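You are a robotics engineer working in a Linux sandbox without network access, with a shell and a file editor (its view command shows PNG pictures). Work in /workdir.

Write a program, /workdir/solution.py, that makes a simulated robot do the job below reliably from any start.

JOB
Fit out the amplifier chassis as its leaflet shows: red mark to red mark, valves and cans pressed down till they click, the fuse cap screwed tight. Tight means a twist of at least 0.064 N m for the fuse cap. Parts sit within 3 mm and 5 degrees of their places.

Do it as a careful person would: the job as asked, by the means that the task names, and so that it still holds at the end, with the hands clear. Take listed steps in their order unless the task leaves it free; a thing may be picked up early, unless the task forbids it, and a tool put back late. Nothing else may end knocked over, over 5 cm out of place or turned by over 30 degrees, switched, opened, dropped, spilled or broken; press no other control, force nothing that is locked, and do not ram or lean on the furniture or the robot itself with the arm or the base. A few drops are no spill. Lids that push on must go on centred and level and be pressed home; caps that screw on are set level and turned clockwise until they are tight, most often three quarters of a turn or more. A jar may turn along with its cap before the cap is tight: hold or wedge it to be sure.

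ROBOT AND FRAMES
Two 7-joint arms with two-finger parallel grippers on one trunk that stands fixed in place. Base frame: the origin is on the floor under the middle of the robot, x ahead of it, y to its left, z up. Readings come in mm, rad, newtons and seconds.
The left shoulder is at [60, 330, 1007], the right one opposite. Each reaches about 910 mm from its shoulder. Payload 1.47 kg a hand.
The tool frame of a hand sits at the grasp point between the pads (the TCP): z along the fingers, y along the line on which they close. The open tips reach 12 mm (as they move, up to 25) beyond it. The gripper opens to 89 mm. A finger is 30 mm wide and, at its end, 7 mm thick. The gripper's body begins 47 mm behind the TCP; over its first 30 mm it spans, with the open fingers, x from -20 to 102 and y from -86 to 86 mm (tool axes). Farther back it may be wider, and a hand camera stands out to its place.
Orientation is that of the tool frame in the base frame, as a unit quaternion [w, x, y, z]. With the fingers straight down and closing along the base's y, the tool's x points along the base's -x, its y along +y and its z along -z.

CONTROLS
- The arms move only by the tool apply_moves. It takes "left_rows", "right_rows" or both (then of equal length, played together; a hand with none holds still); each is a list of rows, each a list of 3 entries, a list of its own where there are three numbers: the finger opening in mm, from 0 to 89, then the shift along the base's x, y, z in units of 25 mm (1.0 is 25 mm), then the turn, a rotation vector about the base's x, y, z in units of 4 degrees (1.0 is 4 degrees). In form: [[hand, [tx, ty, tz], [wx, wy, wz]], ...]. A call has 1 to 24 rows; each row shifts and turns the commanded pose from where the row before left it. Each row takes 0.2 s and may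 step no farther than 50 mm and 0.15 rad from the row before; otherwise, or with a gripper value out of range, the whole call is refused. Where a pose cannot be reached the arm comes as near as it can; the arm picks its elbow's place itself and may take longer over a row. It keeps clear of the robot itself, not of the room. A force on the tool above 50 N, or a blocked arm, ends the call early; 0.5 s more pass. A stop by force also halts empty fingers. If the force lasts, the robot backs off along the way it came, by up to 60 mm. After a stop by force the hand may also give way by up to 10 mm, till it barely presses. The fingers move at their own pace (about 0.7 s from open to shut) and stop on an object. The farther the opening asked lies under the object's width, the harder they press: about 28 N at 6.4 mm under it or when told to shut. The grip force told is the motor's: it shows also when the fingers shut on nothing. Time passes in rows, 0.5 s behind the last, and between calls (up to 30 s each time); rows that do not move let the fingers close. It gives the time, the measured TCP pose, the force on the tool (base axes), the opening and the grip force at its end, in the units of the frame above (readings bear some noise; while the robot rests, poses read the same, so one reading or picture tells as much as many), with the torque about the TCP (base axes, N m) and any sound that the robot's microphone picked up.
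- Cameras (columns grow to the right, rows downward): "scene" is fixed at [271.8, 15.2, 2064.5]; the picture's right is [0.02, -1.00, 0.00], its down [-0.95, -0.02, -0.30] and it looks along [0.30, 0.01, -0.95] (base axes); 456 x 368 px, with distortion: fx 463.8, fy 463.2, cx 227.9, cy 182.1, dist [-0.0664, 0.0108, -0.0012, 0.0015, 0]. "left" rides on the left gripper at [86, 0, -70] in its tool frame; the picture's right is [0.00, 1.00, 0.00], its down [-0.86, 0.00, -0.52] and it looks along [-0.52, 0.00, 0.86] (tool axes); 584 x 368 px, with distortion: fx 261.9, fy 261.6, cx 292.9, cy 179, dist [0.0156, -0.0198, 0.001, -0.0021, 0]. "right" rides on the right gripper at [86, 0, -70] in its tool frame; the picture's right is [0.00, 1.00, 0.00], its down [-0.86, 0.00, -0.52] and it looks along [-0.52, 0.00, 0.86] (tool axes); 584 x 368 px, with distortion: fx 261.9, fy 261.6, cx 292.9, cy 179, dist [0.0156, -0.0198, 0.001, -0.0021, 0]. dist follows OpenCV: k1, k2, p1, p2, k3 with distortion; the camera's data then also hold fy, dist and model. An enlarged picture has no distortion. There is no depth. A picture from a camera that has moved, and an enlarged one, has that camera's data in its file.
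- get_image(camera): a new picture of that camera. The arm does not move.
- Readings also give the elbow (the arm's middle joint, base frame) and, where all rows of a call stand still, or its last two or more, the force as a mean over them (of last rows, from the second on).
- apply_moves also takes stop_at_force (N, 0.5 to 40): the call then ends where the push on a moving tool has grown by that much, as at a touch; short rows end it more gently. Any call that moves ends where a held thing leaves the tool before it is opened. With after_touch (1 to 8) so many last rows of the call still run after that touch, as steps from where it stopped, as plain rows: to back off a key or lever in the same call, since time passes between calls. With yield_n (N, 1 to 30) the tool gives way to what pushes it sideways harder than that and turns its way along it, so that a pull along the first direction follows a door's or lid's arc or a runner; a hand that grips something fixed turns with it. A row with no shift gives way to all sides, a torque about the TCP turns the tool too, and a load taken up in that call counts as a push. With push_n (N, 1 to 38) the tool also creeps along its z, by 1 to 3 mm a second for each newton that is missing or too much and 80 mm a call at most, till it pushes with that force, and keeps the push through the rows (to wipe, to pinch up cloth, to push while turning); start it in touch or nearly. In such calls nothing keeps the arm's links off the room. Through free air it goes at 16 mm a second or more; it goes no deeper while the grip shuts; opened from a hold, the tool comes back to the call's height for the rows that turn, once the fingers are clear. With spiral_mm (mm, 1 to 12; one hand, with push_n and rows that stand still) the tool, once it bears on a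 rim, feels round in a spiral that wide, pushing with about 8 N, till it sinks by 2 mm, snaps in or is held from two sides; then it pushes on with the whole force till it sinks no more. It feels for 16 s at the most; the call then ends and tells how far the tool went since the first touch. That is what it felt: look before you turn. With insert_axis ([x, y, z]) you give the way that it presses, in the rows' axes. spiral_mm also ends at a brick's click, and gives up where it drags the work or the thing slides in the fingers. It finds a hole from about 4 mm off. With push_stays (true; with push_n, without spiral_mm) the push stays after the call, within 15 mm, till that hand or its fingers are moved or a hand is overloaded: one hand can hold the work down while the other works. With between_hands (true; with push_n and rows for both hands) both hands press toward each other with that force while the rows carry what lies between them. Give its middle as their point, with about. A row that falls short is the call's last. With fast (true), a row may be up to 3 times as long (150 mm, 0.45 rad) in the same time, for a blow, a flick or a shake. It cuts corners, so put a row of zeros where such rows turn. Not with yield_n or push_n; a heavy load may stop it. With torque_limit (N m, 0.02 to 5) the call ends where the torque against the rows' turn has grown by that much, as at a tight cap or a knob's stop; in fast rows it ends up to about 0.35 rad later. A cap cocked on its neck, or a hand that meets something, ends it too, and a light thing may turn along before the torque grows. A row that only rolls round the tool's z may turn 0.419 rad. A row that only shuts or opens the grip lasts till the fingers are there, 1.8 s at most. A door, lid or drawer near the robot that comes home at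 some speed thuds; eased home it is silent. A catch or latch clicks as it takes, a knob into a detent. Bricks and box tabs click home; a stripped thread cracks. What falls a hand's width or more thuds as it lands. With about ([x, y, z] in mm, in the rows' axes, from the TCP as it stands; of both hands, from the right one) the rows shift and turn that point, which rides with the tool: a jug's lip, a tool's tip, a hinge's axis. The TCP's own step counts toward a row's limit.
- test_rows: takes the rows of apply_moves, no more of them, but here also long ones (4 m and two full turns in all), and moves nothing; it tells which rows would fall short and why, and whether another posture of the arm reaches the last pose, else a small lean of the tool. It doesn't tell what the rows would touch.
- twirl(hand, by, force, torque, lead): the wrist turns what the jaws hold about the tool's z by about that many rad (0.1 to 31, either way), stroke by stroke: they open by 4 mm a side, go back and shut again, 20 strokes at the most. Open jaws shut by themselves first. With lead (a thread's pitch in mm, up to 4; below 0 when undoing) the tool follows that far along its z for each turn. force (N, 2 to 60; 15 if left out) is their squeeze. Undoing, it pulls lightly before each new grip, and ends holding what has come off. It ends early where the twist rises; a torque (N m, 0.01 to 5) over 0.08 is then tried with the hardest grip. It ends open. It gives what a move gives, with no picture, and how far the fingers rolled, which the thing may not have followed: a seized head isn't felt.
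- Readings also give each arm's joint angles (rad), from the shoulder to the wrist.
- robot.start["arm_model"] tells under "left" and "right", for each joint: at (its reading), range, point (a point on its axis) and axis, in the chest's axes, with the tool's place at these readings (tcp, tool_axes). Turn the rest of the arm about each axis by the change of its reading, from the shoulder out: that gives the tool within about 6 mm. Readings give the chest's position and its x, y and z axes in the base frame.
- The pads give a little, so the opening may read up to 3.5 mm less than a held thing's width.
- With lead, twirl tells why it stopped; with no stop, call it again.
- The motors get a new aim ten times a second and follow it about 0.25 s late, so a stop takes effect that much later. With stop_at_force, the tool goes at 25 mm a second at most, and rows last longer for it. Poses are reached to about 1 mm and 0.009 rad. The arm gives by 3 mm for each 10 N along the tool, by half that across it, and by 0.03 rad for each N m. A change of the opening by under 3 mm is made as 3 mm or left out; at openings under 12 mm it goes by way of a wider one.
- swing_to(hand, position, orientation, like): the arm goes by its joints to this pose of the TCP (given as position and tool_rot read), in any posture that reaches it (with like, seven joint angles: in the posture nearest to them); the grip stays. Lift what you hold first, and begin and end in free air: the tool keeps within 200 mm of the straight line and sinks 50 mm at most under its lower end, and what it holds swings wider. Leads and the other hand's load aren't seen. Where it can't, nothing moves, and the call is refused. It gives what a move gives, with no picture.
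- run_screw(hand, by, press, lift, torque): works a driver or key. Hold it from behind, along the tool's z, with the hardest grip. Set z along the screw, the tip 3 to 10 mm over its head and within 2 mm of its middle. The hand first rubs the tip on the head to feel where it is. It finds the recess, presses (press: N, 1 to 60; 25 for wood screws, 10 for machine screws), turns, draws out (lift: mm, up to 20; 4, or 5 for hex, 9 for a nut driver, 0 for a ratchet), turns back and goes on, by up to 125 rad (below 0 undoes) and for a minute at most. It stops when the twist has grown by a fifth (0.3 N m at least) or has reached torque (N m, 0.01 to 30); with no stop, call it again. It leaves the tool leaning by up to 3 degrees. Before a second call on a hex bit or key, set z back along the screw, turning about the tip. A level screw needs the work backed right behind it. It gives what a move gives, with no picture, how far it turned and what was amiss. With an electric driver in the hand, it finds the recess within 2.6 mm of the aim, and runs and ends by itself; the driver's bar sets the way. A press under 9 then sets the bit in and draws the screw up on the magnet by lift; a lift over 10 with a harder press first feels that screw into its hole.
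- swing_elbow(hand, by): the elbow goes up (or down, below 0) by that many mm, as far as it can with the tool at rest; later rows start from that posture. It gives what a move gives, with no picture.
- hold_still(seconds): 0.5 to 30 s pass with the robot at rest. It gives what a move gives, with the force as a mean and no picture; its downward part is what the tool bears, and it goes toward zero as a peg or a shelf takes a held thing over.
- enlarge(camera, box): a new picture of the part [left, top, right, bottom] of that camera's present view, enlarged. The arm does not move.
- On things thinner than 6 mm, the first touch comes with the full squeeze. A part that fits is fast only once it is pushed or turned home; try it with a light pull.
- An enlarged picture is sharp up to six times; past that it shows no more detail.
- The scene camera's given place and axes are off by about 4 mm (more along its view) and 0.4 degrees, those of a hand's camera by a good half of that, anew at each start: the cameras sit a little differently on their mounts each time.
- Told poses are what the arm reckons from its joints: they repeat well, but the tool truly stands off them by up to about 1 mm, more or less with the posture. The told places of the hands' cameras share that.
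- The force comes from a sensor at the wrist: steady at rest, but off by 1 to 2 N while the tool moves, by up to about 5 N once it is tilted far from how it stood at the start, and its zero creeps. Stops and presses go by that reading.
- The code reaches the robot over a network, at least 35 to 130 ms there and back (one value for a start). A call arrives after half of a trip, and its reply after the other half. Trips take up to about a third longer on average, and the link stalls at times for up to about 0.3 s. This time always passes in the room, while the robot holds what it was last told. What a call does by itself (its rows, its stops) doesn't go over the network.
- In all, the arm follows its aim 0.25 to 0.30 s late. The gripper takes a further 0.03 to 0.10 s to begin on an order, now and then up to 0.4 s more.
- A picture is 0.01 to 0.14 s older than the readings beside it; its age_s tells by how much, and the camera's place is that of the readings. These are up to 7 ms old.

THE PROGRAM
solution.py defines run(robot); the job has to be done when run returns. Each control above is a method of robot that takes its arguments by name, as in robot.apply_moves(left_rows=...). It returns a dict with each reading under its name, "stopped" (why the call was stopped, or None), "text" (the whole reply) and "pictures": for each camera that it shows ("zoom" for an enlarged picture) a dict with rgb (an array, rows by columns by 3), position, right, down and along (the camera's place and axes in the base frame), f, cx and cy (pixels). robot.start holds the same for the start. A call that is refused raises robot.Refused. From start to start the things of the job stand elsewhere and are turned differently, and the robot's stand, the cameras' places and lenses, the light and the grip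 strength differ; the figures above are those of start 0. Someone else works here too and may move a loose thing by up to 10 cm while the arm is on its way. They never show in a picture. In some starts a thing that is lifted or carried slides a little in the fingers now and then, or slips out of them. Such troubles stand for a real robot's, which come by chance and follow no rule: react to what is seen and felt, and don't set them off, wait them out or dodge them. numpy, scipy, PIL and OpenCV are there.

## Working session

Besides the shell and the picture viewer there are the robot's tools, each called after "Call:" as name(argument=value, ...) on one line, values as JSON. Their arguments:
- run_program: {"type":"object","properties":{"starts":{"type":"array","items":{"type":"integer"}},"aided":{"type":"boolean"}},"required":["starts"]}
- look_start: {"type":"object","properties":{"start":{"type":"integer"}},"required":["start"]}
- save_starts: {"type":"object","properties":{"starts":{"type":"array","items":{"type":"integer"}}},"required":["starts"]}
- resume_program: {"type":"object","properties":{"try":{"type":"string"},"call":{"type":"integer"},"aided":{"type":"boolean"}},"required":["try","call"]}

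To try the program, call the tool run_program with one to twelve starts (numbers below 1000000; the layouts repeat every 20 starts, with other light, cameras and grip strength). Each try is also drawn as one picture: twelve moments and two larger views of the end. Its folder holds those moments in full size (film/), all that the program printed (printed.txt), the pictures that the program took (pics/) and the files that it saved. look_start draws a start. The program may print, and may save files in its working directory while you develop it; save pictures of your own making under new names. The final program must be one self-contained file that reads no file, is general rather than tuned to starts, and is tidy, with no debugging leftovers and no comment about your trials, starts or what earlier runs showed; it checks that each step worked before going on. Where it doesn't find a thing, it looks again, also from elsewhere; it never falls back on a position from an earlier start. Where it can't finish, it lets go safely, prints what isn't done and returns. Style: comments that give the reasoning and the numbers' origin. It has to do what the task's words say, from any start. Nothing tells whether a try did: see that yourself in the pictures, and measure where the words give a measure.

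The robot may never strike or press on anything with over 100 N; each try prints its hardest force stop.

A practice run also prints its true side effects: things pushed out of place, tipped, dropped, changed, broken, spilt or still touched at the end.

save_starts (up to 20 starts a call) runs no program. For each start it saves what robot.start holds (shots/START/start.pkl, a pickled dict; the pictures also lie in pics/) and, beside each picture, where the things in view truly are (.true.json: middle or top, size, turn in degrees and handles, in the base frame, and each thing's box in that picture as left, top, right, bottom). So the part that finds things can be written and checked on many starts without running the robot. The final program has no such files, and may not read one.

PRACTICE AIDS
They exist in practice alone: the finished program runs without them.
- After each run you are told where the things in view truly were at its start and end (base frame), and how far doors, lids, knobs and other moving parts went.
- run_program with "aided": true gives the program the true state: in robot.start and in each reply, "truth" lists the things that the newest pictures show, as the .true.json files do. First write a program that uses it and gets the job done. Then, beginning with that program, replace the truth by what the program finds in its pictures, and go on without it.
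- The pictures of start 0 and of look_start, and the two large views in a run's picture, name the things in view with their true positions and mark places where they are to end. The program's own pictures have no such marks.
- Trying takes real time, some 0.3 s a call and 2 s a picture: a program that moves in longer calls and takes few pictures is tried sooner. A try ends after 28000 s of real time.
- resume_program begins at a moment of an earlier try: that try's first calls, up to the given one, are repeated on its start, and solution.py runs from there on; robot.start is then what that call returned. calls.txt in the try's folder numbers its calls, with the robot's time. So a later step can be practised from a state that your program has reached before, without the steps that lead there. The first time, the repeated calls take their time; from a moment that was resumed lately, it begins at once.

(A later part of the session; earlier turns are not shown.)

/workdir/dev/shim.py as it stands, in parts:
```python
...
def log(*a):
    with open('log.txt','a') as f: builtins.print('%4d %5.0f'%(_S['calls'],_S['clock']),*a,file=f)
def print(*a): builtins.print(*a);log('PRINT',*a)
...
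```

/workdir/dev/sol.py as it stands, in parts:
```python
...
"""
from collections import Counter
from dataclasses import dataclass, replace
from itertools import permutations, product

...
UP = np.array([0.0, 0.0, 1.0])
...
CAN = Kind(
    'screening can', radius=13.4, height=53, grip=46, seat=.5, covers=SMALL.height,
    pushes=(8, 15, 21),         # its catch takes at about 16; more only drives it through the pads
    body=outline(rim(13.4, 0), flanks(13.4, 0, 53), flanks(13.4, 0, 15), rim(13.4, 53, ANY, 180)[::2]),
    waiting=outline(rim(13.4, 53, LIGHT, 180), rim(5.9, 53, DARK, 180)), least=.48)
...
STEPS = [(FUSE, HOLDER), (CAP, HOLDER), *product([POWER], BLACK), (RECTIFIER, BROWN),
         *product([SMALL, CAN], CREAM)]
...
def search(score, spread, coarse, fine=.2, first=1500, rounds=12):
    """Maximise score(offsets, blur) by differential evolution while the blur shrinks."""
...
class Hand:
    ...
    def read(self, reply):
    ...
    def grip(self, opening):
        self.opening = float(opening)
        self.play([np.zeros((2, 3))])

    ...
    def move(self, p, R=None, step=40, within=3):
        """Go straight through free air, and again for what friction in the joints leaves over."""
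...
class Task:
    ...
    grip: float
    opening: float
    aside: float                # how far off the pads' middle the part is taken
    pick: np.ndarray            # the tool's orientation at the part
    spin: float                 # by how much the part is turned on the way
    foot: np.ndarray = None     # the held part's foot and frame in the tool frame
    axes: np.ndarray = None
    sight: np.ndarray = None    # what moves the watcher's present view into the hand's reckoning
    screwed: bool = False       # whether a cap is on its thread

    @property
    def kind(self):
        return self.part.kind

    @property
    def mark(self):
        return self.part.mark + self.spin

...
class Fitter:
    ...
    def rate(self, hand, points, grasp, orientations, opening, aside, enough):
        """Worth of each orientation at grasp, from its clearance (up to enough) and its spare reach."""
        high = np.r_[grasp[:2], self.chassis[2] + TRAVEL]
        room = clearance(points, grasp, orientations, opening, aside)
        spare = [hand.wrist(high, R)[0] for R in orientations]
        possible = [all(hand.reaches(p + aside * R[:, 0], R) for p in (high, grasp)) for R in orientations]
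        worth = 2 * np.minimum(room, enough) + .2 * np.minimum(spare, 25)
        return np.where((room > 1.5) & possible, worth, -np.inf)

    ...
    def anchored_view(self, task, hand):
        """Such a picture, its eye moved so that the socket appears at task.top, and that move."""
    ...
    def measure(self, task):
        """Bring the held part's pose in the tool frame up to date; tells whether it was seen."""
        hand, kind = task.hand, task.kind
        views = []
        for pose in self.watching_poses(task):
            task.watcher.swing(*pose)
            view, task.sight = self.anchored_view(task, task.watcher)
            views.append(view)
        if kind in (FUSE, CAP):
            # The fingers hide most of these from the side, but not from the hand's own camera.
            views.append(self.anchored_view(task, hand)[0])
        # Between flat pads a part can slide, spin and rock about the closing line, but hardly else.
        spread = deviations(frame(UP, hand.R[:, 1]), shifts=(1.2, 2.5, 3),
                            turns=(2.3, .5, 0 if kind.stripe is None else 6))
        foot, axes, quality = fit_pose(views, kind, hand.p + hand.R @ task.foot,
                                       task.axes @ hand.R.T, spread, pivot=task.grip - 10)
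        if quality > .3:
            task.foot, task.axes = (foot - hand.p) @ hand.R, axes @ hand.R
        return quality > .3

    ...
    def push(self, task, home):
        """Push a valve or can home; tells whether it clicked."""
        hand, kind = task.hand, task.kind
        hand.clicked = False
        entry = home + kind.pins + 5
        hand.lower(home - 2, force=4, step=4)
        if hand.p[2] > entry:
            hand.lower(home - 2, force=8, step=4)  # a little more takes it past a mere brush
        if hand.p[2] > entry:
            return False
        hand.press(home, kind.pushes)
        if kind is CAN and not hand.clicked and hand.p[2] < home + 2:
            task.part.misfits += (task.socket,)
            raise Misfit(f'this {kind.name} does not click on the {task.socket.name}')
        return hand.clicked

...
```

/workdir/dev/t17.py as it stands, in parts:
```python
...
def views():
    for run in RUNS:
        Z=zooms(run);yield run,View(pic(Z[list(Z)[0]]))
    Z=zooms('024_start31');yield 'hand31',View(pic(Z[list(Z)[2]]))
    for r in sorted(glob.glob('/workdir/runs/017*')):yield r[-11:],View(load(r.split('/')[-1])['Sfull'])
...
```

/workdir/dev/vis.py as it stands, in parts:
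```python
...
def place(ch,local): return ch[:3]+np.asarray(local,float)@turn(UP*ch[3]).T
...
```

```bash
cd /workdir/runs; python - <<'E'
import glob,re,numpy as np,collections
Q=collections.defaultdict(list);L=collections.defaultdict(list)
for f in sorted(glob.glob('02[1467]_*/log.txt')):
    k=None;n=0
    for l in open(f):
        m=re.search(r'TASK (.*?) (fuse holder|\w+ socket ?\d?) ?(left|right)',l)
        if m:k=m[1];s=m[2];n=0
        m=re.search(r'socket \[(.*)\] q (\S+)',l)
        if m:Q[k,s].append((float(m[2]),np.linalg.norm(np.array(m[1].split(),float))))
        m=re.search(r'locate .* d \[(.*)\] q (\S+)',l)
        if m and k and n<2:L[k,n].append(float(m[2]));n+=1
for k,v in Q.items():v=np.array(v);print(k,len(v),np.percentile(v[:,0],[0,5,50]).round(2),'shift',np.percentile(v[:,1],[50,95,100]).round(1))
for k,v in L.items():print(k,len(v),np.sort(v)[:7],np.median(v))
E
```

```text
('fuse', 'fuse holder') 120 [0.56 0.59 0.64] shift [0.6 1.  1.6]
('fuse cap', 'fuse holder') 141 [0.26 0.3  0.48] shift [0.5 1.  1.8]
('power valve', 'black socket 2') 74 [0.58 0.59 0.62] shift [0.7 1.3 2.3]
('power valve', 'black socket 1') 76 [0.53 0.56 0.61] shift [0.7 1.2 2.1]
('rectifier valve', 'brown socket ') 114 [0.42 0.44 0.48] shift [0.7 1.2 3.9]
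('small valve', 'cream socket 4') 80 [0.49 0.5  0.53] shift [0.8 1.6 2.1]
('small valve', 'cream socket 3') 82 [0.5  0.52 0.54] shift [0.8 1.2 1.5]
('small valve', 'cream socket 2') 90 [0.49 0.5  0.53] shift [0.8 1.2 1.6]
('small valve', 'cream socket 1') 74 [0.49 0.5  0.53] shift [0.9 1.6 2. ]
('screening can', 'cream socket 1') 84 [0.5  0.51 0.53] shift [0.6 1.2 1.6]
('screening can', 'cream socket 2') 78 [0.43 0.48 0.51] shift [0.5 0.9 1.2]
('screening can', 'cream socket 3') 74 [0.41 0.45 0.51] shift [0.5 0.7 1.1]
('screening can', 'cream socket 4') 80 [0.42 0.43 0.5 ] shift [0.5 0.9 1.3]
('fuse', 0) 34 [0.48 0.48 0.48 0.5  0.5  0.5  0.51] 0.52
('fuse', 1) 34 [0.42 0.42 0.43 0.43 0.43 0.43 0.43] 0.45
('fuse cap', 0) 38 [0.51 0.52 0.55 0.61 0.61 0.62 0.62] 0.67
('fuse cap', 1) 38 [0.1  0.2  0.22 0.25 0.38 0.41 0.43] 0.52
('power valve', 0) 66 [0.4  0.41 0.42 0.42 0.42 0.43 0.43] 0.48
('power valve', 1) 66 [0.37 0.39 0.39 0.39 0.4  0.4  0.4 ] 0.43
('rectifier valve', 0) 33 [0.37 0.39 0.39 0.4  0.4  0.4  0.4 ] 0.42
('rectifier valve', 1) 33 [0.32 0.32 0.32 0.33 0.33 0.33 0.33] 0.35
('small valve', 0) 132 [0.45 0.45 0.46 0.46 0.46 0.46 0.46] 0.49
('small valve', 1) 132 [0.5  0.51 0.52 0.52 0.52 0.52 0.52] 0.54
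('screening can', 0) 136 [0.08 0.75 0.76 0.77 0.77 0.77 0.78] 0.83
('screening can', 1) 135 [0.1  0.1  0.22 0.55 0.55 0.56 0.58] 0.78
```

```bash
cd /workdir/dev; python - <<'E'
s=open('sol.py').read()
def rep(a,b,n=1):
    global s
    assert s.count(a)==n,(a,s.count(a));s=s.replace(a,b)
rep('''from collections import Counter
''','''from collections import Counter
from contextlib import suppress
''')
rep('''            # The fingers hide most of these from the side, but not from the hand's own camera.
            views.append(self.anchored_view(task, hand)[0])
''','''            # The fingers hide most of these from the side, but not from the hand's own camera; from
            # that, though, the cap may hide the holder.
            with suppress(ChassisLost):
                views.append(self.anchored_view(task, hand)[0])
''')
rep('''        worth = 2 * np.minimum(room, enough) + .2 * np.minimum(spare, 25)
''','''        # The first 3 mm of room count most: they take up what is not known of a thing's place.
        worth = 3 * np.minimum(room, 3) + 2 * np.minimum(room, enough) + .2 * np.minimum(spare, 25)
''')
open('sol.py','w').write(s)
E
cat > x6.py <<'E'

# ---- fault injection (practice only): parts let fall on purpose
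_seen=Counter()
def _key(F,t): return t.kind.name,sum(k is t.kind for k,_ in STEPS)-sum(k is t.kind for k,_ in F.steps)
def _drop(t):
    h=t.hand;log('INJ drop',t.kind.name,h.p)
    h.robot.apply_moves(**{h.name+'_rows':[[t.opening-6,[0,0,0],[0,0,0]]]});h.grip(0)
_DR={('fuse cap',0):20,('power valve',0):20,('rectifier valve',0):8,('small valve',0):20,('small valve',2):45,('screening can',1):30}
_ca=Fitter.carry
def ca(F,t,foot,mark):
    k=_key(F,t);_seen[k]+=1
    if _seen[k]==1 and k in _DR and (k[0]=='small valve' and k[1]==2)<=(F.robot.start['clock']>=0 and _HARD[0]):
        t.hand.move(t.hand.p+UP*_DR[k],step=8);_drop(t)
    return _ca(F,t,foot,mark)
Fitter.carry=ca
_HARD=[False]
_ts=Fitter.take_stock
def ts(F):
    _seen['stock']+=1;_ts(F)
    if _seen['stock']==1:
        _HARD[0]=abs(F.hands[0].robot.start['left_position'][0]-469.2)<1
        c=sorted((p for p in F.loose if p.kind is CAN),key=lambda p:p.rank);c[2].rank,c[3].rank=c[3].rank,c[2].rank
Fitter.take_stock=ts
E
cat sol.py shim.py x6.py > ../solution.py; python -c "
import ast;ast.parse(open('../solution.py').read())"
```

```text
(no output)
```

Call:
run_program(starts=[0,23])

```text
start 0: the program ran to its end; ended at 857 s after 554 calls; force stops 0; side effects: none; picture: runs/028_start0/film.png
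truly, at the start (base frame, mm): fuse middle [608.0, -254.0, 764.0], turned -90.0 degrees; small valve middle [608.0, 321.0, 779.0], turned -90.0 degrees; small valve middle [608.0, 261.0, 779.0], turned -50.0 degrees; small valve middle [608.0, 201.0, 779.0], turned -125.0 degrees; small valve middle [678.0, 321.0, 779.0], turned -75.0 degrees; screening can middle [773.0, -239.0, 774.0], turned -90.0 degrees; screening can middle [773.0, -304.0, 774.0], turned -90.0 degrees; screening can middle [693.0, -269.0, 774.0], turned -90.0 degrees; screening can middle [693.0, -334.0, 774.0], turned -90.0 degrees; power valve middle [783.0, 316.0, 803.0], turned -120.0 degrees; power valve middle [763.0, 241.0, 803.0], turned -65.0 degrees; rectifier valve middle [683.0, 206.0, 792.0], turned -45.0 degrees; fuse cap middle [608.0, -324.0, 761.0], turned -90.0 degrees
truly, at the end (base frame, mm): small valve middle [628.0, 121.0, 828.0], turned -92.0 degrees; small valve middle [628.0, 66.0, 828.0], turned -91.0 degrees; small valve middle [628.0, 10.0, 828.0], turned -90.0 degrees; small valve middle [628.0, -44.0, 828.0], turned -90.0 degrees; screening can middle [628.0, 121.0, 834.0], turned -90.0 degrees; screening can middle [628.0, 66.0, 834.0], turned -93.0 degrees; screening can middle [628.0, 11.0, 834.0], turned -90.0 degrees; screening can middle [628.0, -44.0, 834.0], turned -100.0 degrees; power valve middle [718.0, 20.0, 853.0], turned -90.0 degrees; power valve middle [718.0, -48.0, 853.0], turned -91.0 degrees; rectifier valve middle [638.0, -150.0, 841.0], turned -90.0 degrees; fuse cap middle [623.0, -96.0, 827.0], turned -90.0 degrees
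Looking again: the fuse cap has left the fingers.
Looking again: the small valve has left the fingers.
The screening can is not home; taking it out again.
The screening can is not home; taking it out again.
Looking again: this screening can does not click on the cream socket 3.
All parts are fitted.

start 23: the program ran to its end; ended at 714 s after 463 calls; force stops 0; side effects: none; picture: runs/028_start23/film.png
truly, at the start (base frame, mm): fuse middle [608.0, -254.0, 764.0], turned -90.0 degrees; small valve middle [608.0, 321.0, 779.0], turned -90.0 degrees; small valve middle [608.0, 261.0, 779.0], turned -50.0 degrees; small valve middle [608.0, 201.0, 779.0], turned -125.0 degrees; small valve middle [678.0, 321.0, 779.0], turned -75.0 degrees; screening can middle [773.0, -239.0, 774.0], turned -90.0 degrees; screening can middle [773.0, -304.0, 774.0], turned -90.0 degrees; screening can middle [693.0, -269.0, 774.0], turned -90.0 degrees; screening can middle [693.0, -334.0, 774.0], turned -90.0 degrees; power valve middle [783.0, 316.0, 803.0], turned -120.0 degrees; power valve middle [763.0, 241.0, 803.0], turned -65.0 degrees; rectifier valve middle [683.0, 206.0, 792.0], turned -45.0 degrees; fuse cap middle [608.0, -324.0, 761.0], turned -90.0 degrees; amplifier chassis middle [678.0, -14.0, 803.0], turned -90.0 degrees; amplifier board middle [698.0, -14.0, 751.0], turned -90.0 degrees
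truly, at the end (base frame, mm): fuse middle [623.0, -97.0, 818.0], turned -84.0 degrees; small valve middle [628.0, 121.0, 828.0], turned -91.0 degrees; small valve middle [628.0, 65.0, 828.0], turned -91.0 degrees; small valve middle [628.0, 11.0, 828.0], turned -91.0 degrees; small valve middle [628.0, -44.0, 828.0], turned -91.0 degrees; screening can middle [628.0, 121.0, 834.0], turned -90.0 degrees; screening can middle [772.0, -305.0, 774.0], turned -92.0 degrees; screening can middle [693.0, -269.0, 774.0], turned -90.0 degrees; screening can middle [693.0, -334.0, 774.0], turned -90.0 degrees; power valve middle [718.0, 20.0, 852.0], turned -90.0 degrees; power valve middle [718.0, -48.0, 852.0], turned -90.0 degrees; rectifier valve middle [638.0, -151.0, 842.0], turned -90.0 degrees; fuse cap middle [623.0, -96.0, 827.0], turned -90.0 degrees
Looking again: the fuse cap has left the fingers.
The screening can is not home; taking it out again.
The screening can is not home; taking it out again.
The screening can is not home; taking it out again.
The screening can is not home; taking it out again.
The screening can is not home; taking it out again.
Stopped: the screening can does not go home in the cream socket 2.
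Not done: the screening can for the cream socket 2.
Not done: the screening can for the cream socket 3.
Not done: the screening can for the cream socket 4.
```

```bash
cd /workdir/runs; for s in 23 0; do echo == $s; grep -A7 "INJ drop" 028_start$s/log.txt | grep -v "socket \[\|survey" | cut -c1-160 | head -44; done
```

```text
== 23
  81   112 INJ drop fuse cap [ 608.1 -323.5  799.5]
  83   114 PRINT Looking again: the fuse cap has left the fingers.
  99   130   locate [763.43 239.42 763.88] d [ 1.29 -1.26] q 0.64
  99   130   inspect True power valve [763.43 239.42 763.88]
 101   132   locate [608.07 199.81 758.88] d [ 1.32 -0.56] q 0.51
 101   132   inspect True small valve [608.07 199.81 758.88]
 103   133   locate [608.85 259.75 758.88] d [ 2.34 -0.61] q 0.52
--
 162   272 INJ drop power valve [763.1 238.9 851.2]
 168   283    ev apply_moves None stopped in row 13 (left hand): the force on the tool changed by as muc 
 168   283   lower True [717.7 -49.4 909.1] short 10.6 [ 0.2 -0.3  0.5]
 169   284   carried [717.4 -49.1 915.7] 30.5 [ 0.74  0.87 -0.26  1.06 -0.14  0.89  0.83]
 172   286   FIT 2 power valve [717.24 -49.47 828.39] d [  0.06  -0.04 -19.69] rot [ 0.02  0.54 -0.43] q 0.61 
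 175   289   aligned off [-0.   -1.01  1.42] foot [-38.72  -0.04  78.26]
--
 220   357 INJ drop rectifier valve [684.1 204.5 824. ]
 226   370    ev apply_moves None stopped in row 20 (left hand): the force on the tool changed by as muc 
 226   370   lower True [ 639.  -152.4  886. ] short 2.5 [ 0.6 -0.2  0.1]
 227   371   carried [ 638.6 -152.   892.8] 28.4 [ 0.31  0.85  0.55  1.3  -0.53  0.67  0.16]
 230   374   FIT 2 rectifier valve [ 636.89 -150.64  828.74] d [ -1.38   1.   -11.44] rot [-0.72 -0.95 -0.54] q 0.55 
 233   378   aligned off [0.61 0.52 0.2 ] foot [-29.99   0.29  56.65]
--
 252   407 INJ drop small valve [677.3 319.2 821.2]
 258   418    ev apply_moves None stopped in row 14 (left hand): the force on the tool changed by as muc 
 258   418   lower True [628.  -45.6 877.4] short 14.0 [-0.4  0.9  1.7]
 259   419   carried [627.8 -45.7 883.7] 20.0 [ 0.68  0.65 -0.02  1.45 -0.36  0.86  1.14]
 262   422   FIT 2 small valve [627.05 -46.03 821.73] d [ -1.11  -0.35 -20.45] rot [0.19 2.07 4.83] q 0.56 
--
 401   621 INJ drop screening can [ 773.7 -304.2  822.7]
 407   632   lower False [628.4  66.4 907.5] short -0.1 [ 0.2 -0.1 -0.1]
 407   632   carried [628.4  66.4 907.5] 26.7 [ 0.83  0.85 -0.21  1.03 -0.2   1.23  1.5 ]
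 410   635   FIT 2 screening can [628.75  67.67 860.15] d [ 0.49  1.28 -1.36] rot [0.85 1.01 0.  ] q 0.38 
 413   638   aligned off [0.17 0.01 0.14] foot [-16.88  -1.28  44.24]
 414   640    ev apply_moves None stopped in row 9 (right hand): the force on the tool changed by as muc 
== 0
  82   112 INJ drop fuse cap [ 608.6 -325.   801. ]
  84   114 PRINT Looking again: the fuse cap has left the fingers.
 100   130   locate [782.24 315.68 763.  ] d [-0.48  0.34] q 0.66
 100   130   inspect True power valve [782.24 315.68 763.  ]
 102   132   locate [762.58 240.8  763.  ] d [0.15 0.41] q 0.66
 102   132   inspect True power valve [762.58 240.8  763.  ]
 104   135   locate [677.87 321.11 758.  ] d [0.05 0.56] q 0.55
--
 149   262 INJ drop power valve [762.4 239.7 850.1]
 155   273    ev apply_moves None stopped in row 14 (left hand): the force on the tool changed by as muc 
 155   273   lower True [717.5 -48.5 908.4] short 11.2 [2.1 0.  0.7]
 156   274   carried [716.6 -48.5 915. ] 30.5 [ 0.73  0.87 -0.25  1.05 -0.15  0.9   0.82]
 159   276   FIT 2 power valve [717.82 -48.26 827.91] d [  1.37  -0.   -19.89] rot [-0.36 -0.98 -0.38] q 0.57 
 162   280   aligned off [ 0.11 -0.78  0.9 ] foot [-36.72   0.28  78.98]
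--
 206   345 INJ drop rectifier valve [681.5 205.4 822.6]
 212   359    ev apply_moves None stopped in row 21 (left hand): the force on the tool changed by as muc 
 212   359   lower True [ 637.3 -149.4  882.3] short 0.5 [1.3 0.4 1.2]
 213   360   carried [ 636.9 -150.5  888.6] 28.8 [ 0.29  0.85  0.57  1.31 -0.54  0.66  0.16]
 216   363   FIT 2 rectifier valve [ 637.46 -151.53  829.02] d [ 0.6  -0.66 -7.78] rot [0.29 0.17 1.79] q 0.63 
 218   365   aligned off [-0.31 -0.69 -0.06] foot [-25.08  -0.01  54.06]
--
 236   394 INJ drop small valve [676.7 320.9 820. ]
 242   405    ev apply_moves None stopped in row 14 (left hand): the force on the tool changed by as muc 
 242   405   lower True [628.9 -44.  875.5] short 12.8 [1.8 0.1 1.5]
 243   406   carried [627.7 -44.4 881.9] 20.4 [ 0.66  0.65 -0.01  1.46 -0.37  0.85  1.15]
 246   408   FIT 2 small valve [628.07 -44.25 819.91] d [  0.15   0.34 -20.29] rot [ 0.16  0.45 -0.25] q 0.60 
 249   411   aligned off [-0.5   0.69  0.21] foot [-21.25  -0.41  58.23]
--
 289   474 INJ drop small valve [607.3 259.9 845.2]
 291   477 PRINT Looking again: the small valve has left the fingers.
 307   492   locate [608.05 260.93 758.  ] d [-0.23  1.16] q 0.54
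 307   492   inspect True small valve [608.05 260.93 758.  ]
 309   494   locate [607.81 321.24 758.  ] d [-0.33  1.37] q 0.51
 309   494   inspect True small valve [607.81 321.24 758.  ]
 310   497 stock screen [ 772.8 -239.6] 90; screen [ 693.  -269.6] 90; screen [ 772.7 -304.6] 90; screen [ 692.8 -334.6] 90; small  [608.  260.9] -56; small  [6
--
 405   643 INJ drop screening can [ 773.3 -304.8  823.3]
 411   655   lower False [627.7  65.1 907.9] short -0.4 [-0.4 -0.5 -0.5]
 411   655   carried [627.7  65.1 907.9] 26.9 [ 0.83  0.84 -0.21  1.04 -0.2   1.23  1.49]
 414   658   FIT 2 screening can [627.86  65.24 859.83] d [-0.09  0.35 -2.36] rot [0.64 1.03 0.  ] q 0.44 
 417   660   aligned off [-0.57  0.63  0.26] foot [-16.41  -0.2   45.18]
 418   663    ev apply_moves None stopped in row 9 (right hand): the force on the tool changed by as muc 
```

```bash
cd /workdir/runs; awk '/TASK screening can cream socket 2/{c=1} c' 028_start23/log.txt | grep -v "socket \[\|survey" | cut -c1-170 | head -50; echo; awk '/TASK screening can cream socket 2/{c=1} c' 028_start0/log.txt | grep -v "socket \[\|survey" | cut -c1-170 | head -70
```

```text
 391   604 TASK screening can cream socket 2 right [ 773.7  -303.98  747.75] side -42 spin 0 lean 20 grip 46 open 43 aside 0
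 396   613   locate [ 773.76 -304.2   746.61] d [ 0.06 -0.21] q 0.81
 398   618   lower False [ 773.7 -304.   792.4] short -0.2 [0. 0. 0.]
 399   618   locate [ 773.69 -304.07  746.61] d [-0.07  0.13] q 0.78
 400   619   closed [ 773.5 -304.2  792.6] 26.7 
 401   621 INJ drop screening can [ 773.7 -304.2  822.7]
 407   632   lower False [628.4  66.4 907.5] short -0.1 [ 0.2 -0.1 -0.1]
 407   632   carried [628.4  66.4 907.5] 26.7 [ 0.83  0.85 -0.21  1.03 -0.2   1.23  1.5 ]
 410   635   FIT 2 screening can [628.75  67.67 860.15] d [ 0.49  1.28 -1.36] rot [0.85 1.01 0.  ] q 0.38 
 413   638   aligned off [0.17 0.01 0.14] foot [-16.88  -1.28  44.24]
 414   640    ev apply_moves None stopped in row 9 (right hand): the force on the tool changed by as muc 
 414   640   lower True [627.6  65.5 883.1] short 31.6 [0.1 0.2 0.3]
 415   642    ev apply_moves None stopped in row 3 (right hand): the force on the tool changed by as muc 
 415   642   lower True [627.9  66.  882.9] short 31.4 [-0.2 -0.2  0.4]
 415   642 PRINT The screening can is not home; taking it out again.
 419   646   FIT 2 screening can [628.16  66.22 859.03] d [-0.77  0.31 -2.23] rot [-0.04 -0.14 -0.  ] q 0.38 
 422   649   aligned off [ 0.08 -0.56 -0.68] foot [-18.44  -1.    46.01]
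 423   651    ev apply_moves None stopped in row 9 (right hand): the force on the tool changed by as muc 
 423   651   lower True [629.   65.9 883.1] short 29.4 [ 0.1 -0.1  0.2]
 424   653    ev apply_moves None stopped in row 4 (right hand): the force on the tool changed by as muc 
 424   653   lower True [628.8  65.9 883. ] short 29.3 [-0.2 -0.1  0.8]
 424   653 PRINT The screening can is not home; taking it out again.
 428   657   FIT 2 screening can [628.85  66.71 859.59] d [ 0.    0.15 -1.24] rot [0.29 0.89 0.  ] q 0.40 
 431   660   aligned off [-0.29 -0.59 -0.21] foot [-18.98  -1.11  47.13]
 432   662    ev apply_moves None stopped in row 10 (right hand): the force on the tool changed by as mu 
 432   662   lower True [627.4  65.7 882.8] short 27.9 [0.3 0.1 0.8]
 433   664    ev apply_moves None stopped in row 4 (right hand): the force on the tool changed by as muc 
 433   664   lower True [627.7  66.1 882.6] short 27.7 [0.8 0.6 0.5]
 433   664 PRINT The screening can is not home; taking it out again.
 437   668   FIT 2 screening can [628.29  66.16 859.33] d [-0.59 -0.32 -2.16] rot [ 0.05  0.11 -0.  ] q 0.41 
 440   671   aligned off [0.17 0.15 0.33] foot [-20.    -0.48  49.05]
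 441   673    ev apply_moves None stopped in row 10 (right hand): the force on the tool changed by as mu 
 441   673   lower True [628.4  66.3 882.5] short 25.4 [ 0.  -0.1  0.6]
 442   675    ev apply_moves None stopped in row 3 (right hand): the force on the tool changed by as muc 
 442   675   lower True [628.5  66.5 882.5] short 25.4 [-0.4 -0.2  1. ]
 442   675 PRINT The screening can is not home; taking it out again.
 446   679   FIT 2 screening can [629.29  66.59 859.63] d [-0.29  0.07 -2.01] rot [-0.13 -0.34 -0.  ] q 0.42 
 449   682   aligned off [ 0.4  -0.01 -0.28] foot [-21.03  -0.31  50.8 ]
 450   685    ev apply_moves None stopped in row 11 (right hand): the force on the tool changed by as mu 
 450   685   lower True [628.6  65.8 882.6] short 23.5 [0.  0.2 0.7]
 451   687    ev apply_moves None stopped in row 4 (right hand): the force on the tool changed by as muc 
 451   687   lower True [628.6  66.5 882.7] short 23.6 [-0.1  0.   0.7]
 451   687 PRINT The screening can is not home; taking it out again.
 452   689 PRINT Stopped: the screening can does not go home in the cream socket 2.
 457   703    ev apply_moves None stopped in row 6 (right hand): the force on the tool changed by as muc 
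 457   703   lower True [ 773.3 -305.1  822.5] short 5.9 [ 0.2 -0.2  0.4]
 458   704   carried [ 772.7 -305.2  829.3] 26.7 [ 0.29  0.83 -0.28  1.36 -0.13  0.71  0.96]
 459   705    ev apply_moves None stopped in row 4 (right hand): the force on the tool changed by as muc 
 459   705   lower True [ 773.1 -305.3  822.5] short 32.9 [ 0.  -0.2  0.5]
 463   714 PRINT Not done: the screening can for the cream socket 2.

 395   626 TASK screening can cream socket 2 right [ 772.73 -304.64  747.79] side -42 spin 0 lean 20 grip 46 open 43 aside 0
 399   634   locate [ 773.15 -305.08  747.58] d [ 0.42 -0.44] q 0.82
 401   638   lower False [ 773.  -305.5  792.8] short -0.8 [-0.4 -0.2 -0.3]
 402   638   locate [ 773.25 -305.16  747.58] d [ 0.1  -0.08] q 0.80
 404   641   closed [ 773.  -305.1  793.3] 26.9 
 405   643 INJ drop screening can [ 773.3 -304.8  823.3]
 411   655   lower False [627.7  65.1 907.9] short -0.4 [-0.4 -0.5 -0.5]
 411   655   carried [627.7  65.1 907.9] 26.9 [ 0.83  0.84 -0.21  1.04 -0.2   1.23  1.49]
 414   658   FIT 2 screening can [627.86  65.24 859.83] d [-0.09  0.35 -2.36] rot [0.64 1.03 0.  ] q 0.44 
 417   660   aligned off [-0.57  0.63  0.26] foot [-16.41  -0.2   45.18]
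 418   663    ev apply_moves None stopped in row 9 (right hand): the force on the tool changed by as muc 
 418   663   lower True [627.2  66.2 883.7] short 30.6 [-0.4 -0.4 -0.1]
 419   664    ev apply_moves None stopped in row 4 (right hand): the force on the tool changed by as muc 
 419   664   lower True [628.2  66.6 883.6] short 30.5 [-0.4 -0.5  0.3]
 419   664 PRINT The screening can is not home; taking it out again.
 423   669   FIT 2 screening can [627.61  64.72 861.66] d [-0.5  -0.19 -0.38] rot [-0.07  0.25  0.  ] q 0.44 
 425   671   aligned off [ 0.24  0.37 -0.23] foot [-16.77   0.28  45.46]
 426   673    ev apply_moves None stopped in row 9 (right hand): the force on the tool changed by as muc 
 426   673   lower True [628.1  65.8 883.6] short 30.1 [-0.7 -0.3  0.3]
 427   674    ev apply_moves None stopped in row 4 (right hand): the force on the tool changed by as muc 
 427   674   lower True [628.4  65.9 883.4] short 29.9 [-0.7 -0.2  0.2]
 427   674 PRINT The screening can is not home; taking it out again.
 431   679   FIT 2 screening can [628.78  64.06 854.19] d [ 0.23 -0.59 -8.17] rot [-1.89 -1.98  0.  ] q 0.45 
 435   682   FIT 2 screening can [627.2   65.29 853.41] d [-0.76  0.16 -9.58] rot [-0.1   1.05  0.  ] q 0.47 
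 439   686   FIT 2 screening can [627.59  64.64 853.5 ] d [-0.9  -0.02 -8.78] rot [ 0.75  1.52 -0.  ] q 0.65 
 445   691   FIT 2 screening can [628.63  64.73 863.1 ] d [ 0.08 -0.3  -0.08] rot [-0.37  0.08  0.  ] q 0.59 
 447   693   aligned off [-0.51 -0.05  0.42] foot [-26.15   2.02  70.37]
 448   697    ev apply_moves None stopped in row 15 (right hand): the force on the tool changed by as mu 
 448   697   lower True [628.2  64.5 883.3] short 3.1 [-0.5 -0.2  0.5]
 450   701    ev apply_moves snap None 
 451   703   press True [628.1  64.5 882. ] over -0.2 [-0.46 -0.27  0.78]
 454   705   FIT 1 screening can [628.33  64.92 806.91] d [-0.   -0.   -0.18] rot [-0.05  0.    0.  ] q 0.66 
 454   705 HOME screening can
 454   705 TASK screening can cream socket 3 right [ 692.84 -334.62  747.79] side -42 spin 0 lean 20 grip 46 open 43 aside 0
 458   712   locate [ 693.03 -335.31  747.58] d [ 0.2 -0.7] q 0.81
 460   716   lower False [ 692.2 -335.2  793.6] short 0.0 [-0.6 -0.1  0. ]
 461   716   locate [ 693.1  -335.05  747.58] d [0.07 0.26] q 0.78
 463   718   closed [ 693.1 -335.3  793.7] 26.9 
 467   726   lower False [627.7   9.3 908.5] short -0.2 [-0.9  0.1 -0.1]
 467   726   carried [627.7   9.3 908.5] 26.9 [ 0.71  0.67 -0.09  1.32 -0.33  1.11  1.53]
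 470   728   FIT 2 screening can [628.07   9.17 862.5 ] d [ 0.2  -0.16  0.12] rot [ 0.11  0.26 -0.  ] q 0.59 
 473   731   aligned off [-0.2  -0.25 -0.28] foot [-15.67  -0.02  43.25]
 474   734   lower False [628.1  10.1 852.8] short 1.7 [-1.2 -0.3  1.1]
 478   742   press False [628.3  10.1 852.7] over -0.4 [-0.77  0.1   2.23]
 478   742 PRINT Looking again: this screening can does not click on the cream socket 3.
 483   753   lower False [ 692.9 -334.7  807.4] short -1.2 [-0.6  0.   0. ]
 483   753   carried [ 692.9 -334.7  807.4] 26.3 [ 0.25  0.61 -0.23  1.79 -0.26  0.52  1.03]
 484   755   lower False [ 693.2 -334.9  791.5] short 0.9 [-0.6  0.   0.8]
 498   763 stock screen [ 693.  -269.6] 90; screen [ 691.4 -332.8] 90;
 498   763 TASK screening can cream socket 3 right [ 692.98 -269.63  747.79] side -42 spin 0 lean 20 grip 46 open 43 aside 0
 502   778   locate [ 692.91 -270.05  747.58] d [-0.07 -0.42] q 0.82
 504   783   lower False [ 693.  -269.4  793.4] short -0.2 [-0.8  0.1  0. ]
 505   783   locate [ 693.04 -269.77  747.58] d [0.13 0.28] q 0.81
 506   784   closed [ 693.  -269.5  793.4] 26.9 
 510   794   lower False [628.5  10.1 908.5] short 0.1 [-0.6 -0.1  0. ]
 510   794   carried [628.5  10.1 908.5] 26.9 [ 0.7   0.67 -0.08  1.31 -0.34  1.12  1.53]
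 513   796   FIT 2 screening can [629.08   9.26 862.99] d [ 0.19 -0.31  0.3 ] rot [0.12 0.34 0.  ] q 0.57 
 516   799   aligned off [ 0.27  0.07 -0.5 ] foot [-14.99   0.09  42.98]
 517   803    ev apply_moves None stopped in row 15 (right hand): the force on the tool changed by as mu 
 517   803   lower True [628.4  10.3 853.5] short 2.9 [-0.9 -0.1  0.4]
 519   807    ev apply_moves snap None 
 520   809   press True [628.   10.6 852.5] over -0.1 [-0.88 -0.23  0.93]
 523   811   FIT 1 screening can [628.38  10.09 806.89] d [ 0.01  0.16 -0.2 ] rot [-0.07  0.01  0.  ] q 0.60 
 523   811 HOME screening can
 523   811 TASK screening can cream socket 4 right [ 691.43 -332.84  747.79] side -42 spin 0 lean 20 grip 46 open 43 aside 0
 527   817   locate [ 691.34 -333.52  747.58] d [-0.1  -0.68] q 0.81
 529   821   lower False [ 690.5 -333.6  793.1] short -0.5 [-0.7 -0.2  0.6]
 530   821   locate [ 691.7  -333.17  747.58] d [0.36 0.35] q 0.78
 533   824   closed [ 691.9 -333.6  793.8] 26.3 
 537   832   lower False [628.8 -45.5 908.9] short 0.1 [-0.8 -0.4 -0.1]
```

```bash
cd /workdir/dev; python - <<'E'
s=open('sol.py').read()
def rep(a,b,n=1):
    global s
    assert s.count(a)==n,(a,s.count(a));s=s.replace(a,b)
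rep('''    screwed: bool = False       # whether a cap is on its thread
''','''    slide: float = 3            # how far the part is likely to have slid along the fingers
    screwed: bool = False       # whether a cap is on its thread
''')
rep('shifts=(1.2, 2.5, 3),','shifts=(1.2, 2.5, task.slide),')
rep('''        if hand.p[2] > entry:
            return False
''','''        if hand.p[2] > entry:
            task.slide = (hand.p[2] - home) / 2  # so early a touch may also come from a long slide
            return False
''')
open('sol.py','w').write(s)
E
cat > x7.py <<'E'

# ---- fault injection (practice only): parts let fall on purpose
_seen=Counter()
def _key(F,t): return t.kind.name,sum(k is t.kind for k,_ in STEPS)-sum(k is t.kind for k,_ in F.steps)
def _drop(t,wide):
    h=t.hand;log('INJ drop',t.kind.name,h.p)
    h.robot.apply_moves(**{h.name+'_rows':[[t.opening-6+wide,[0,0,0],[0,0,0]]]});h.grip(0)
_DR={('screening can',1):(29,0,0),('screening can',0):(20,0,0),('screening can',2):(70,0,8),('small valve',3):(80,30,8)}
_ca=Fitter.carry
def ca(F,t,foot,mark):
    k=_key(F,t);_seen[k]+=1
    if _seen[k]==1 and k in _DR and (k[0]=='screening can' or abs(F.robot.start['left_position'][0]-469.2)<1):
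        t.hand.move(t.hand.p+UP*_DR[k][0],step=8);t.hand.move(t.hand.p+[0,-_DR[k][1],0]);_drop(t,_DR[k][2])
    return _ca(F,t,foot,mark)
Fitter.carry=ca
E
cat sol.py shim.py x7.py > ../solution.py; python -c "
import ast;ast.parse(open('../solution.py').read())"
```

```text
(no output)
```

Call:
run_program(starts=[0,23])

```text
start 0: the program ran to its end; ended at 1629 s after 1067 calls; force stops 0; side effects: none; picture: runs/029_start0/film.png
truly, at the start (base frame, mm): fuse middle [608.0, -254.0, 764.0], turned -90.0 degrees; small valve middle [608.0, 321.0, 779.0], turned -90.0 degrees; small valve middle [608.0, 261.0, 779.0], turned -50.0 degrees; small valve middle [608.0, 201.0, 779.0], turned -125.0 degrees; small valve middle [678.0, 321.0, 779.0], turned -75.0 degrees; screening can middle [773.0, -239.0, 774.0], turned -90.0 degrees; screening can middle [773.0, -304.0, 774.0], turned -90.0 degrees; screening can middle [693.0, -269.0, 774.0], turned -90.0 degrees; screening can middle [693.0, -334.0, 774.0], turned -90.0 degrees; power valve middle [783.0, 316.0, 803.0], turned -120.0 degrees; power valve middle [763.0, 241.0, 803.0], turned -65.0 degrees; rectifier valve middle [683.0, 206.0, 792.0], turned -45.0 degrees; fuse cap middle [608.0, -324.0, 761.0], turned -90.0 degrees
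truly, at the end (base frame, mm): small valve middle [608.0, 291.0, 776.0], turned -98.0 degrees; small valve middle [628.0, 66.0, 828.0], turned -91.0 degrees; small valve middle [628.0, 11.0, 828.0], turned -91.0 degrees; small valve middle [628.0, -44.0, 828.0], turned -90.0 degrees; screening can middle [773.0, -239.0, 774.0], turned -90.0 degrees; screening can middle [773.0, -304.0, 774.0], turned -90.0 degrees; screening can middle [693.0, -269.0, 774.0], turned -90.0 degrees; screening can middle [693.0, -334.0, 774.0], turned -90.0 degrees; power valve middle [718.0, 20.0, 853.0], turned -90.0 degrees; power valve middle [718.0, -48.0, 853.0], turned -91.0 degrees; rectifier valve middle [638.0, -150.0, 842.0], turned -92.0 degrees; fuse cap middle [623.0, -96.0, 827.0], turned -89.0 degrees
Looking again: the small valve has left the fingers.
Looking again: no upright small valve is to be seen.
Looking again: no upright small valve is to be seen.
Looking again: no upright small valve is to be seen.
Looking again: no upright small valve is to be seen.
Looking again: no upright small valve is to be seen.
Looking again: no upright small valve is to be seen.
Looking again: no upright small valve is to be seen.
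Stopped: no upright small valve is to be seen.
Not done: the small valve for the cream socket 1.
Not done: the screening can for the cream socket 1.
Not done: the screening can for the cream socket 2.
Not done: the screening can for the cream socket 3.
Not done: the screening can for the cream socket 4.

start 23: the program ran to its end; ended at 736 s after 468 calls; force stops 0; side effects: none; picture: runs/029_start23/film.png
truly, at the start (base frame, mm): fuse middle [608.0, -254.0, 764.0], turned -90.0 degrees; small valve middle [608.0, 321.0, 779.0], turned -90.0 degrees; small valve middle [608.0, 261.0, 779.0], turned -50.0 degrees; small valve middle [608.0, 201.0, 779.0], turned -125.0 degrees; small valve middle [678.0, 321.0, 779.0], turned -75.0 degrees; screening can middle [773.0, -239.0, 774.0], turned -90.0 degrees; screening can middle [773.0, -304.0, 774.0], turned -90.0 degrees; screening can middle [693.0, -269.0, 774.0], turned -90.0 degrees; screening can middle [693.0, -334.0, 774.0], turned -90.0 degrees; power valve middle [783.0, 316.0, 803.0], turned -120.0 degrees; power valve middle [763.0, 241.0, 803.0], turned -65.0 degrees; rectifier valve middle [683.0, 206.0, 792.0], turned -45.0 degrees; fuse cap middle [608.0, -324.0, 761.0], turned -90.0 degrees; amplifier chassis middle [678.0, -14.0, 803.0], turned -90.0 degrees; amplifier board middle [698.0, -14.0, 751.0], turned -90.0 degrees
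truly, at the end (base frame, mm): fuse middle [624.0, -97.0, 818.0], turned -96.0 degrees; small valve middle [629.0, 121.0, 828.0], turned -91.0 degrees; small valve middle [628.0, 66.0, 828.0], turned -91.0 degrees; small valve middle [628.0, 11.0, 828.0], turned -91.0 degrees; screening can middle [628.0, 121.0, 834.0], turned -100.0 degrees; screening can middle [628.0, 66.0, 834.0], turned -97.0 degrees; screening can middle [628.0, 11.0, 834.0], turned -93.0 degrees; screening can middle [628.0, -44.0, 834.0], turned -90.0 degrees; power valve middle [718.0, 20.0, 853.0], turned -89.0 degrees; power valve middle [668.0, 15.0, 814.0], turned -162.0 degrees; rectifier valve middle [638.0, -150.0, 842.0], turned -90.0 degrees; fuse cap middle [623.0, -96.0, 827.0], turned -91.0 degrees
Looking again: the screening can is no longer where it was.
The screening can is not home; taking it out again.
Looking again: the screening can has left the fingers.
All parts are fitted.
```

```bash
cd /workdir/runs; awk '/TASK screening can cream socket 1/{c=1} c' 029_start23/log.txt | grep -v "socket \[\|survey\|locate" | cut -c1-170 | head -64; grep -n " ev " 029_start23/log.txt | grep -v "snap\|None stopped"; ls 029_start23/film
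```

```text
 283   473 TASK screening can cream socket 1 right [ 773.43 -239.09  747.47] side 35 spin 0 lean 20 grip 46 open 43 aside 0
 289   489 PRINT Looking again: the screening can is no longer where it was.
 303   498 stock screen [ 796.3 -185. ] 90; screen [ 773.5 -304. ] 90; screen [ 693.6 -269.3] 90; screen [ 693.6 -334. ] 90;
 303   498 TASK screening can cream socket 1 right [ 796.3  -184.97  747.47] side -1 spin 0 lean 14 grip 52 open 43 aside 0
 309   515   lower False [ 797.3 -184.3  798.3] short -0.2 [-0.1  0.  -0.1]
 313   518   closed [ 796.2 -185.   798.7] 26.7 
 315   520 INJ drop screening can [ 796.3 -184.8  819.1]
 320   528    ev apply_moves pop None 
 321   531   lower False [628.8 122.  914. ] short 0.3 [-0.4 -0.4 -0.4]
 321   531   carried [628.8 122.  914. ] 26.5 [ 0.74  0.85 -0.04  0.99 -0.15  1.11  0.79]
 324   534   FIT 2 screening can [627.75 122.76 841.28] d [ -0.96   0.55 -20.34] rot [0.41 5.97 0.  ] q 0.44 
 330   540   FIT 2 screening can [630.91 121.6  861.23] d [2.69 0.22 0.37] rot [-0.36 -7.03 -0.  ] q 0.54 
 336   545   FIT 2 screening can [628.32 121.24 861.57] d [-0.36 -0.07  0.22] rot [-0.38 -0.28  0.  ] q 0.53 
 339   548   aligned off [-0.25  0.62 -0.04] foot [-16.44  -0.63  70.54]
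 340   552    ev apply_moves None stopped in row 15 (right hand): the force on the tool changed by as mu 
 340   552   lower True [629.4 120.3 879. ] short 2.8 [0.1 0.  0.4]
 342   556    ev apply_moves snap None 
 343   558   press True [629.4 120.4 877.6] over -0.6 [0.09 0.27 0.12]
 346   560   FIT 1 screening can [628.67 121.67 805.48] d [-0.02  0.25 -0.34] rot [0.13 0.01 0.  ] q 0.62 
 346   560 HOME screening can
 346   560 TASK screening can cream socket 2 right [ 773.53 -304.03  747.47] side -42 spin 0 lean 20 grip 46 open 43 aside 0
 352   571   lower False [ 773.6 -303.9  791.9] short -0.4 [ 0.1  0.1 -0.3]
 354   572   closed [ 773.6 -303.9  792. ] 26.7 
 356   575 INJ drop screening can [ 773.7 -304.2  820.5]
 362   586   lower False [628.8  66.1 907.6] short 0.6 [-0.2  0.   0.1]
 362   586   carried [628.8  66.1 907.6] 26.7 [ 0.83  0.85 -0.21  1.02 -0.2   1.24  1.5 ]
 365   588   FIT 2 screening can [629.33  67.36 860.84] d [ 0.47  1.35 -1.08] rot [0.97 0.51 0.  ] q 0.39 
 366   589   aligned off [0.23 0.49 0.41] foot [-16.44  -1.32  43.77]
 367   592    ev apply_moves None stopped in row 9 (right hand): the force on the tool changed by as muc 
 367   592   lower True [627.8  66.  881. ] short 30.4 [-0.2  0.   0.7]
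 368   593    ev apply_moves None stopped in row 3 (right hand): the force on the tool changed by as muc 
 368   593   lower True [628.3  66.2 880.8] short 30.2 [-0.3 -0.2  0.2]
 368   593 PRINT The screening can is not home; taking it out again.
 372   597   FIT 2 screening can [628.34  65.8  833.58] d [ -0.43  -0.51 -27.46] rot [-1.01  0.12 -0.  ] q 0.62 
 378   603   FIT 2 screening can [628.42  66.72 861.84] d [-0.49  0.27  0.14] rot [ 0.09  0.39 -0.  ] q 0.55 
 379   604   aligned off [-0.11 -0.13  0.3 ] foot [-26.62  -0.56  69.13]
 380   608    ev apply_moves None stopped in row 15 (right hand): the force on the tool changed by as mu 
 380   608   lower True [628.   65.3 880.9] short 3.0 [-0.1 -0.1  0.5]
 382   612    ev apply_moves snap None 
 383   614   press True [628.2  65.3 879.3] over -0.6 [-0.05  0.09  0.92]
 386   616   FIT 1 screening can [628.69  66.16 805.62] d [-0.14 -0.26 -0.21] rot [-0.66  0.36  0.  ] q 0.58 
 386   616 HOME screening can
 386   616 TASK screening can cream socket 3 right [ 693.59 -269.33  747.47] side -42 spin 0 lean 20 grip 46 open 43 aside 0
 392   628   lower False [ 693.3 -269.6  792.3] short -0.0 [-0.1  0.3 -0.1]
 394   629   closed [ 693.2 -270.   791.6] 26.7 
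 396   632 INJ drop screening can [ 693.4 -269.5  862.4]
 398   635 PRINT Looking again: the screening can has left the fingers.
 412   643 stock screen [ 694.  -268.5] 90; screen [ 693.6 -334. ] 90;
 412   643 TASK screening can cream socket 3 right [ 694.02 -268.45  747.47] side -42 spin 0 lean 20 grip 46 open 43 aside 0
 418   661   lower False [ 694.  -268.5  791.6] short -0.7 [ 0.1  0.  -0.1]
 421   663   closed [ 694.4 -268.1  792.5] 26.7 
 425   672   lower False [629.2  10.2 907.9] short 0.4 [ 0.2 -0.3 -0.1]
 425   672   carried [629.2  10.2 907.9] 26.7 [ 0.7   0.67 -0.08  1.31 -0.33  1.12  1.51]
 428   674   FIT 2 screening can [628.59  11.97 861.89] d [-0.08  1.54  0.17] rot [0.3  0.91 0.  ] q 0.48 
 431   677   aligned off [-0.39  0.77  0.35] foot [-17.52  -1.09  42.57]
 432   681    ev apply_moves None stopped in row 15 (right hand): the force on the tool changed by as mu 
 432   681   lower True [627.8  10.6 852.8] short 3.0 [-0.4 -0.1  0.8]
 434   684    ev apply_moves snap None 
 435   686   press True [628.1  10.6 851.6] over -0.2 [2.22 2.01 0.01]
 438   689   FIT 1 screening can [628.98  11.51 805.54] d [ 0.01  0.09 -0.29] rot [-0.12  0.01  0.  ] q 0.68 
 438   689 HOME screening can
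 438   689 TASK screening can cream socket 4 right [ 693.61 -334.05  747.47] side -42 spin 0 lean 20 grip 46 open 43 aside 0
 444   701   lower False [ 693.8 -334.6  793. ] short 0.7 [ 0.2 -0.2 -0.1]
 447   703   closed [ 693.8 -333.   792. ] 26.7 
52:  95   191    ev twirl None the twist at the wrist rose to the torque asked for 12.165
191: 320   528    ev apply_moves pop None 
00_0s.png
01_24s.png
02_54s.png
03_80s.png
04_106s.png
05_135s.png
06_239s.png
07_297s.png
08_372s.png
09_463s.png
10_603s.png
11_736s.png
```

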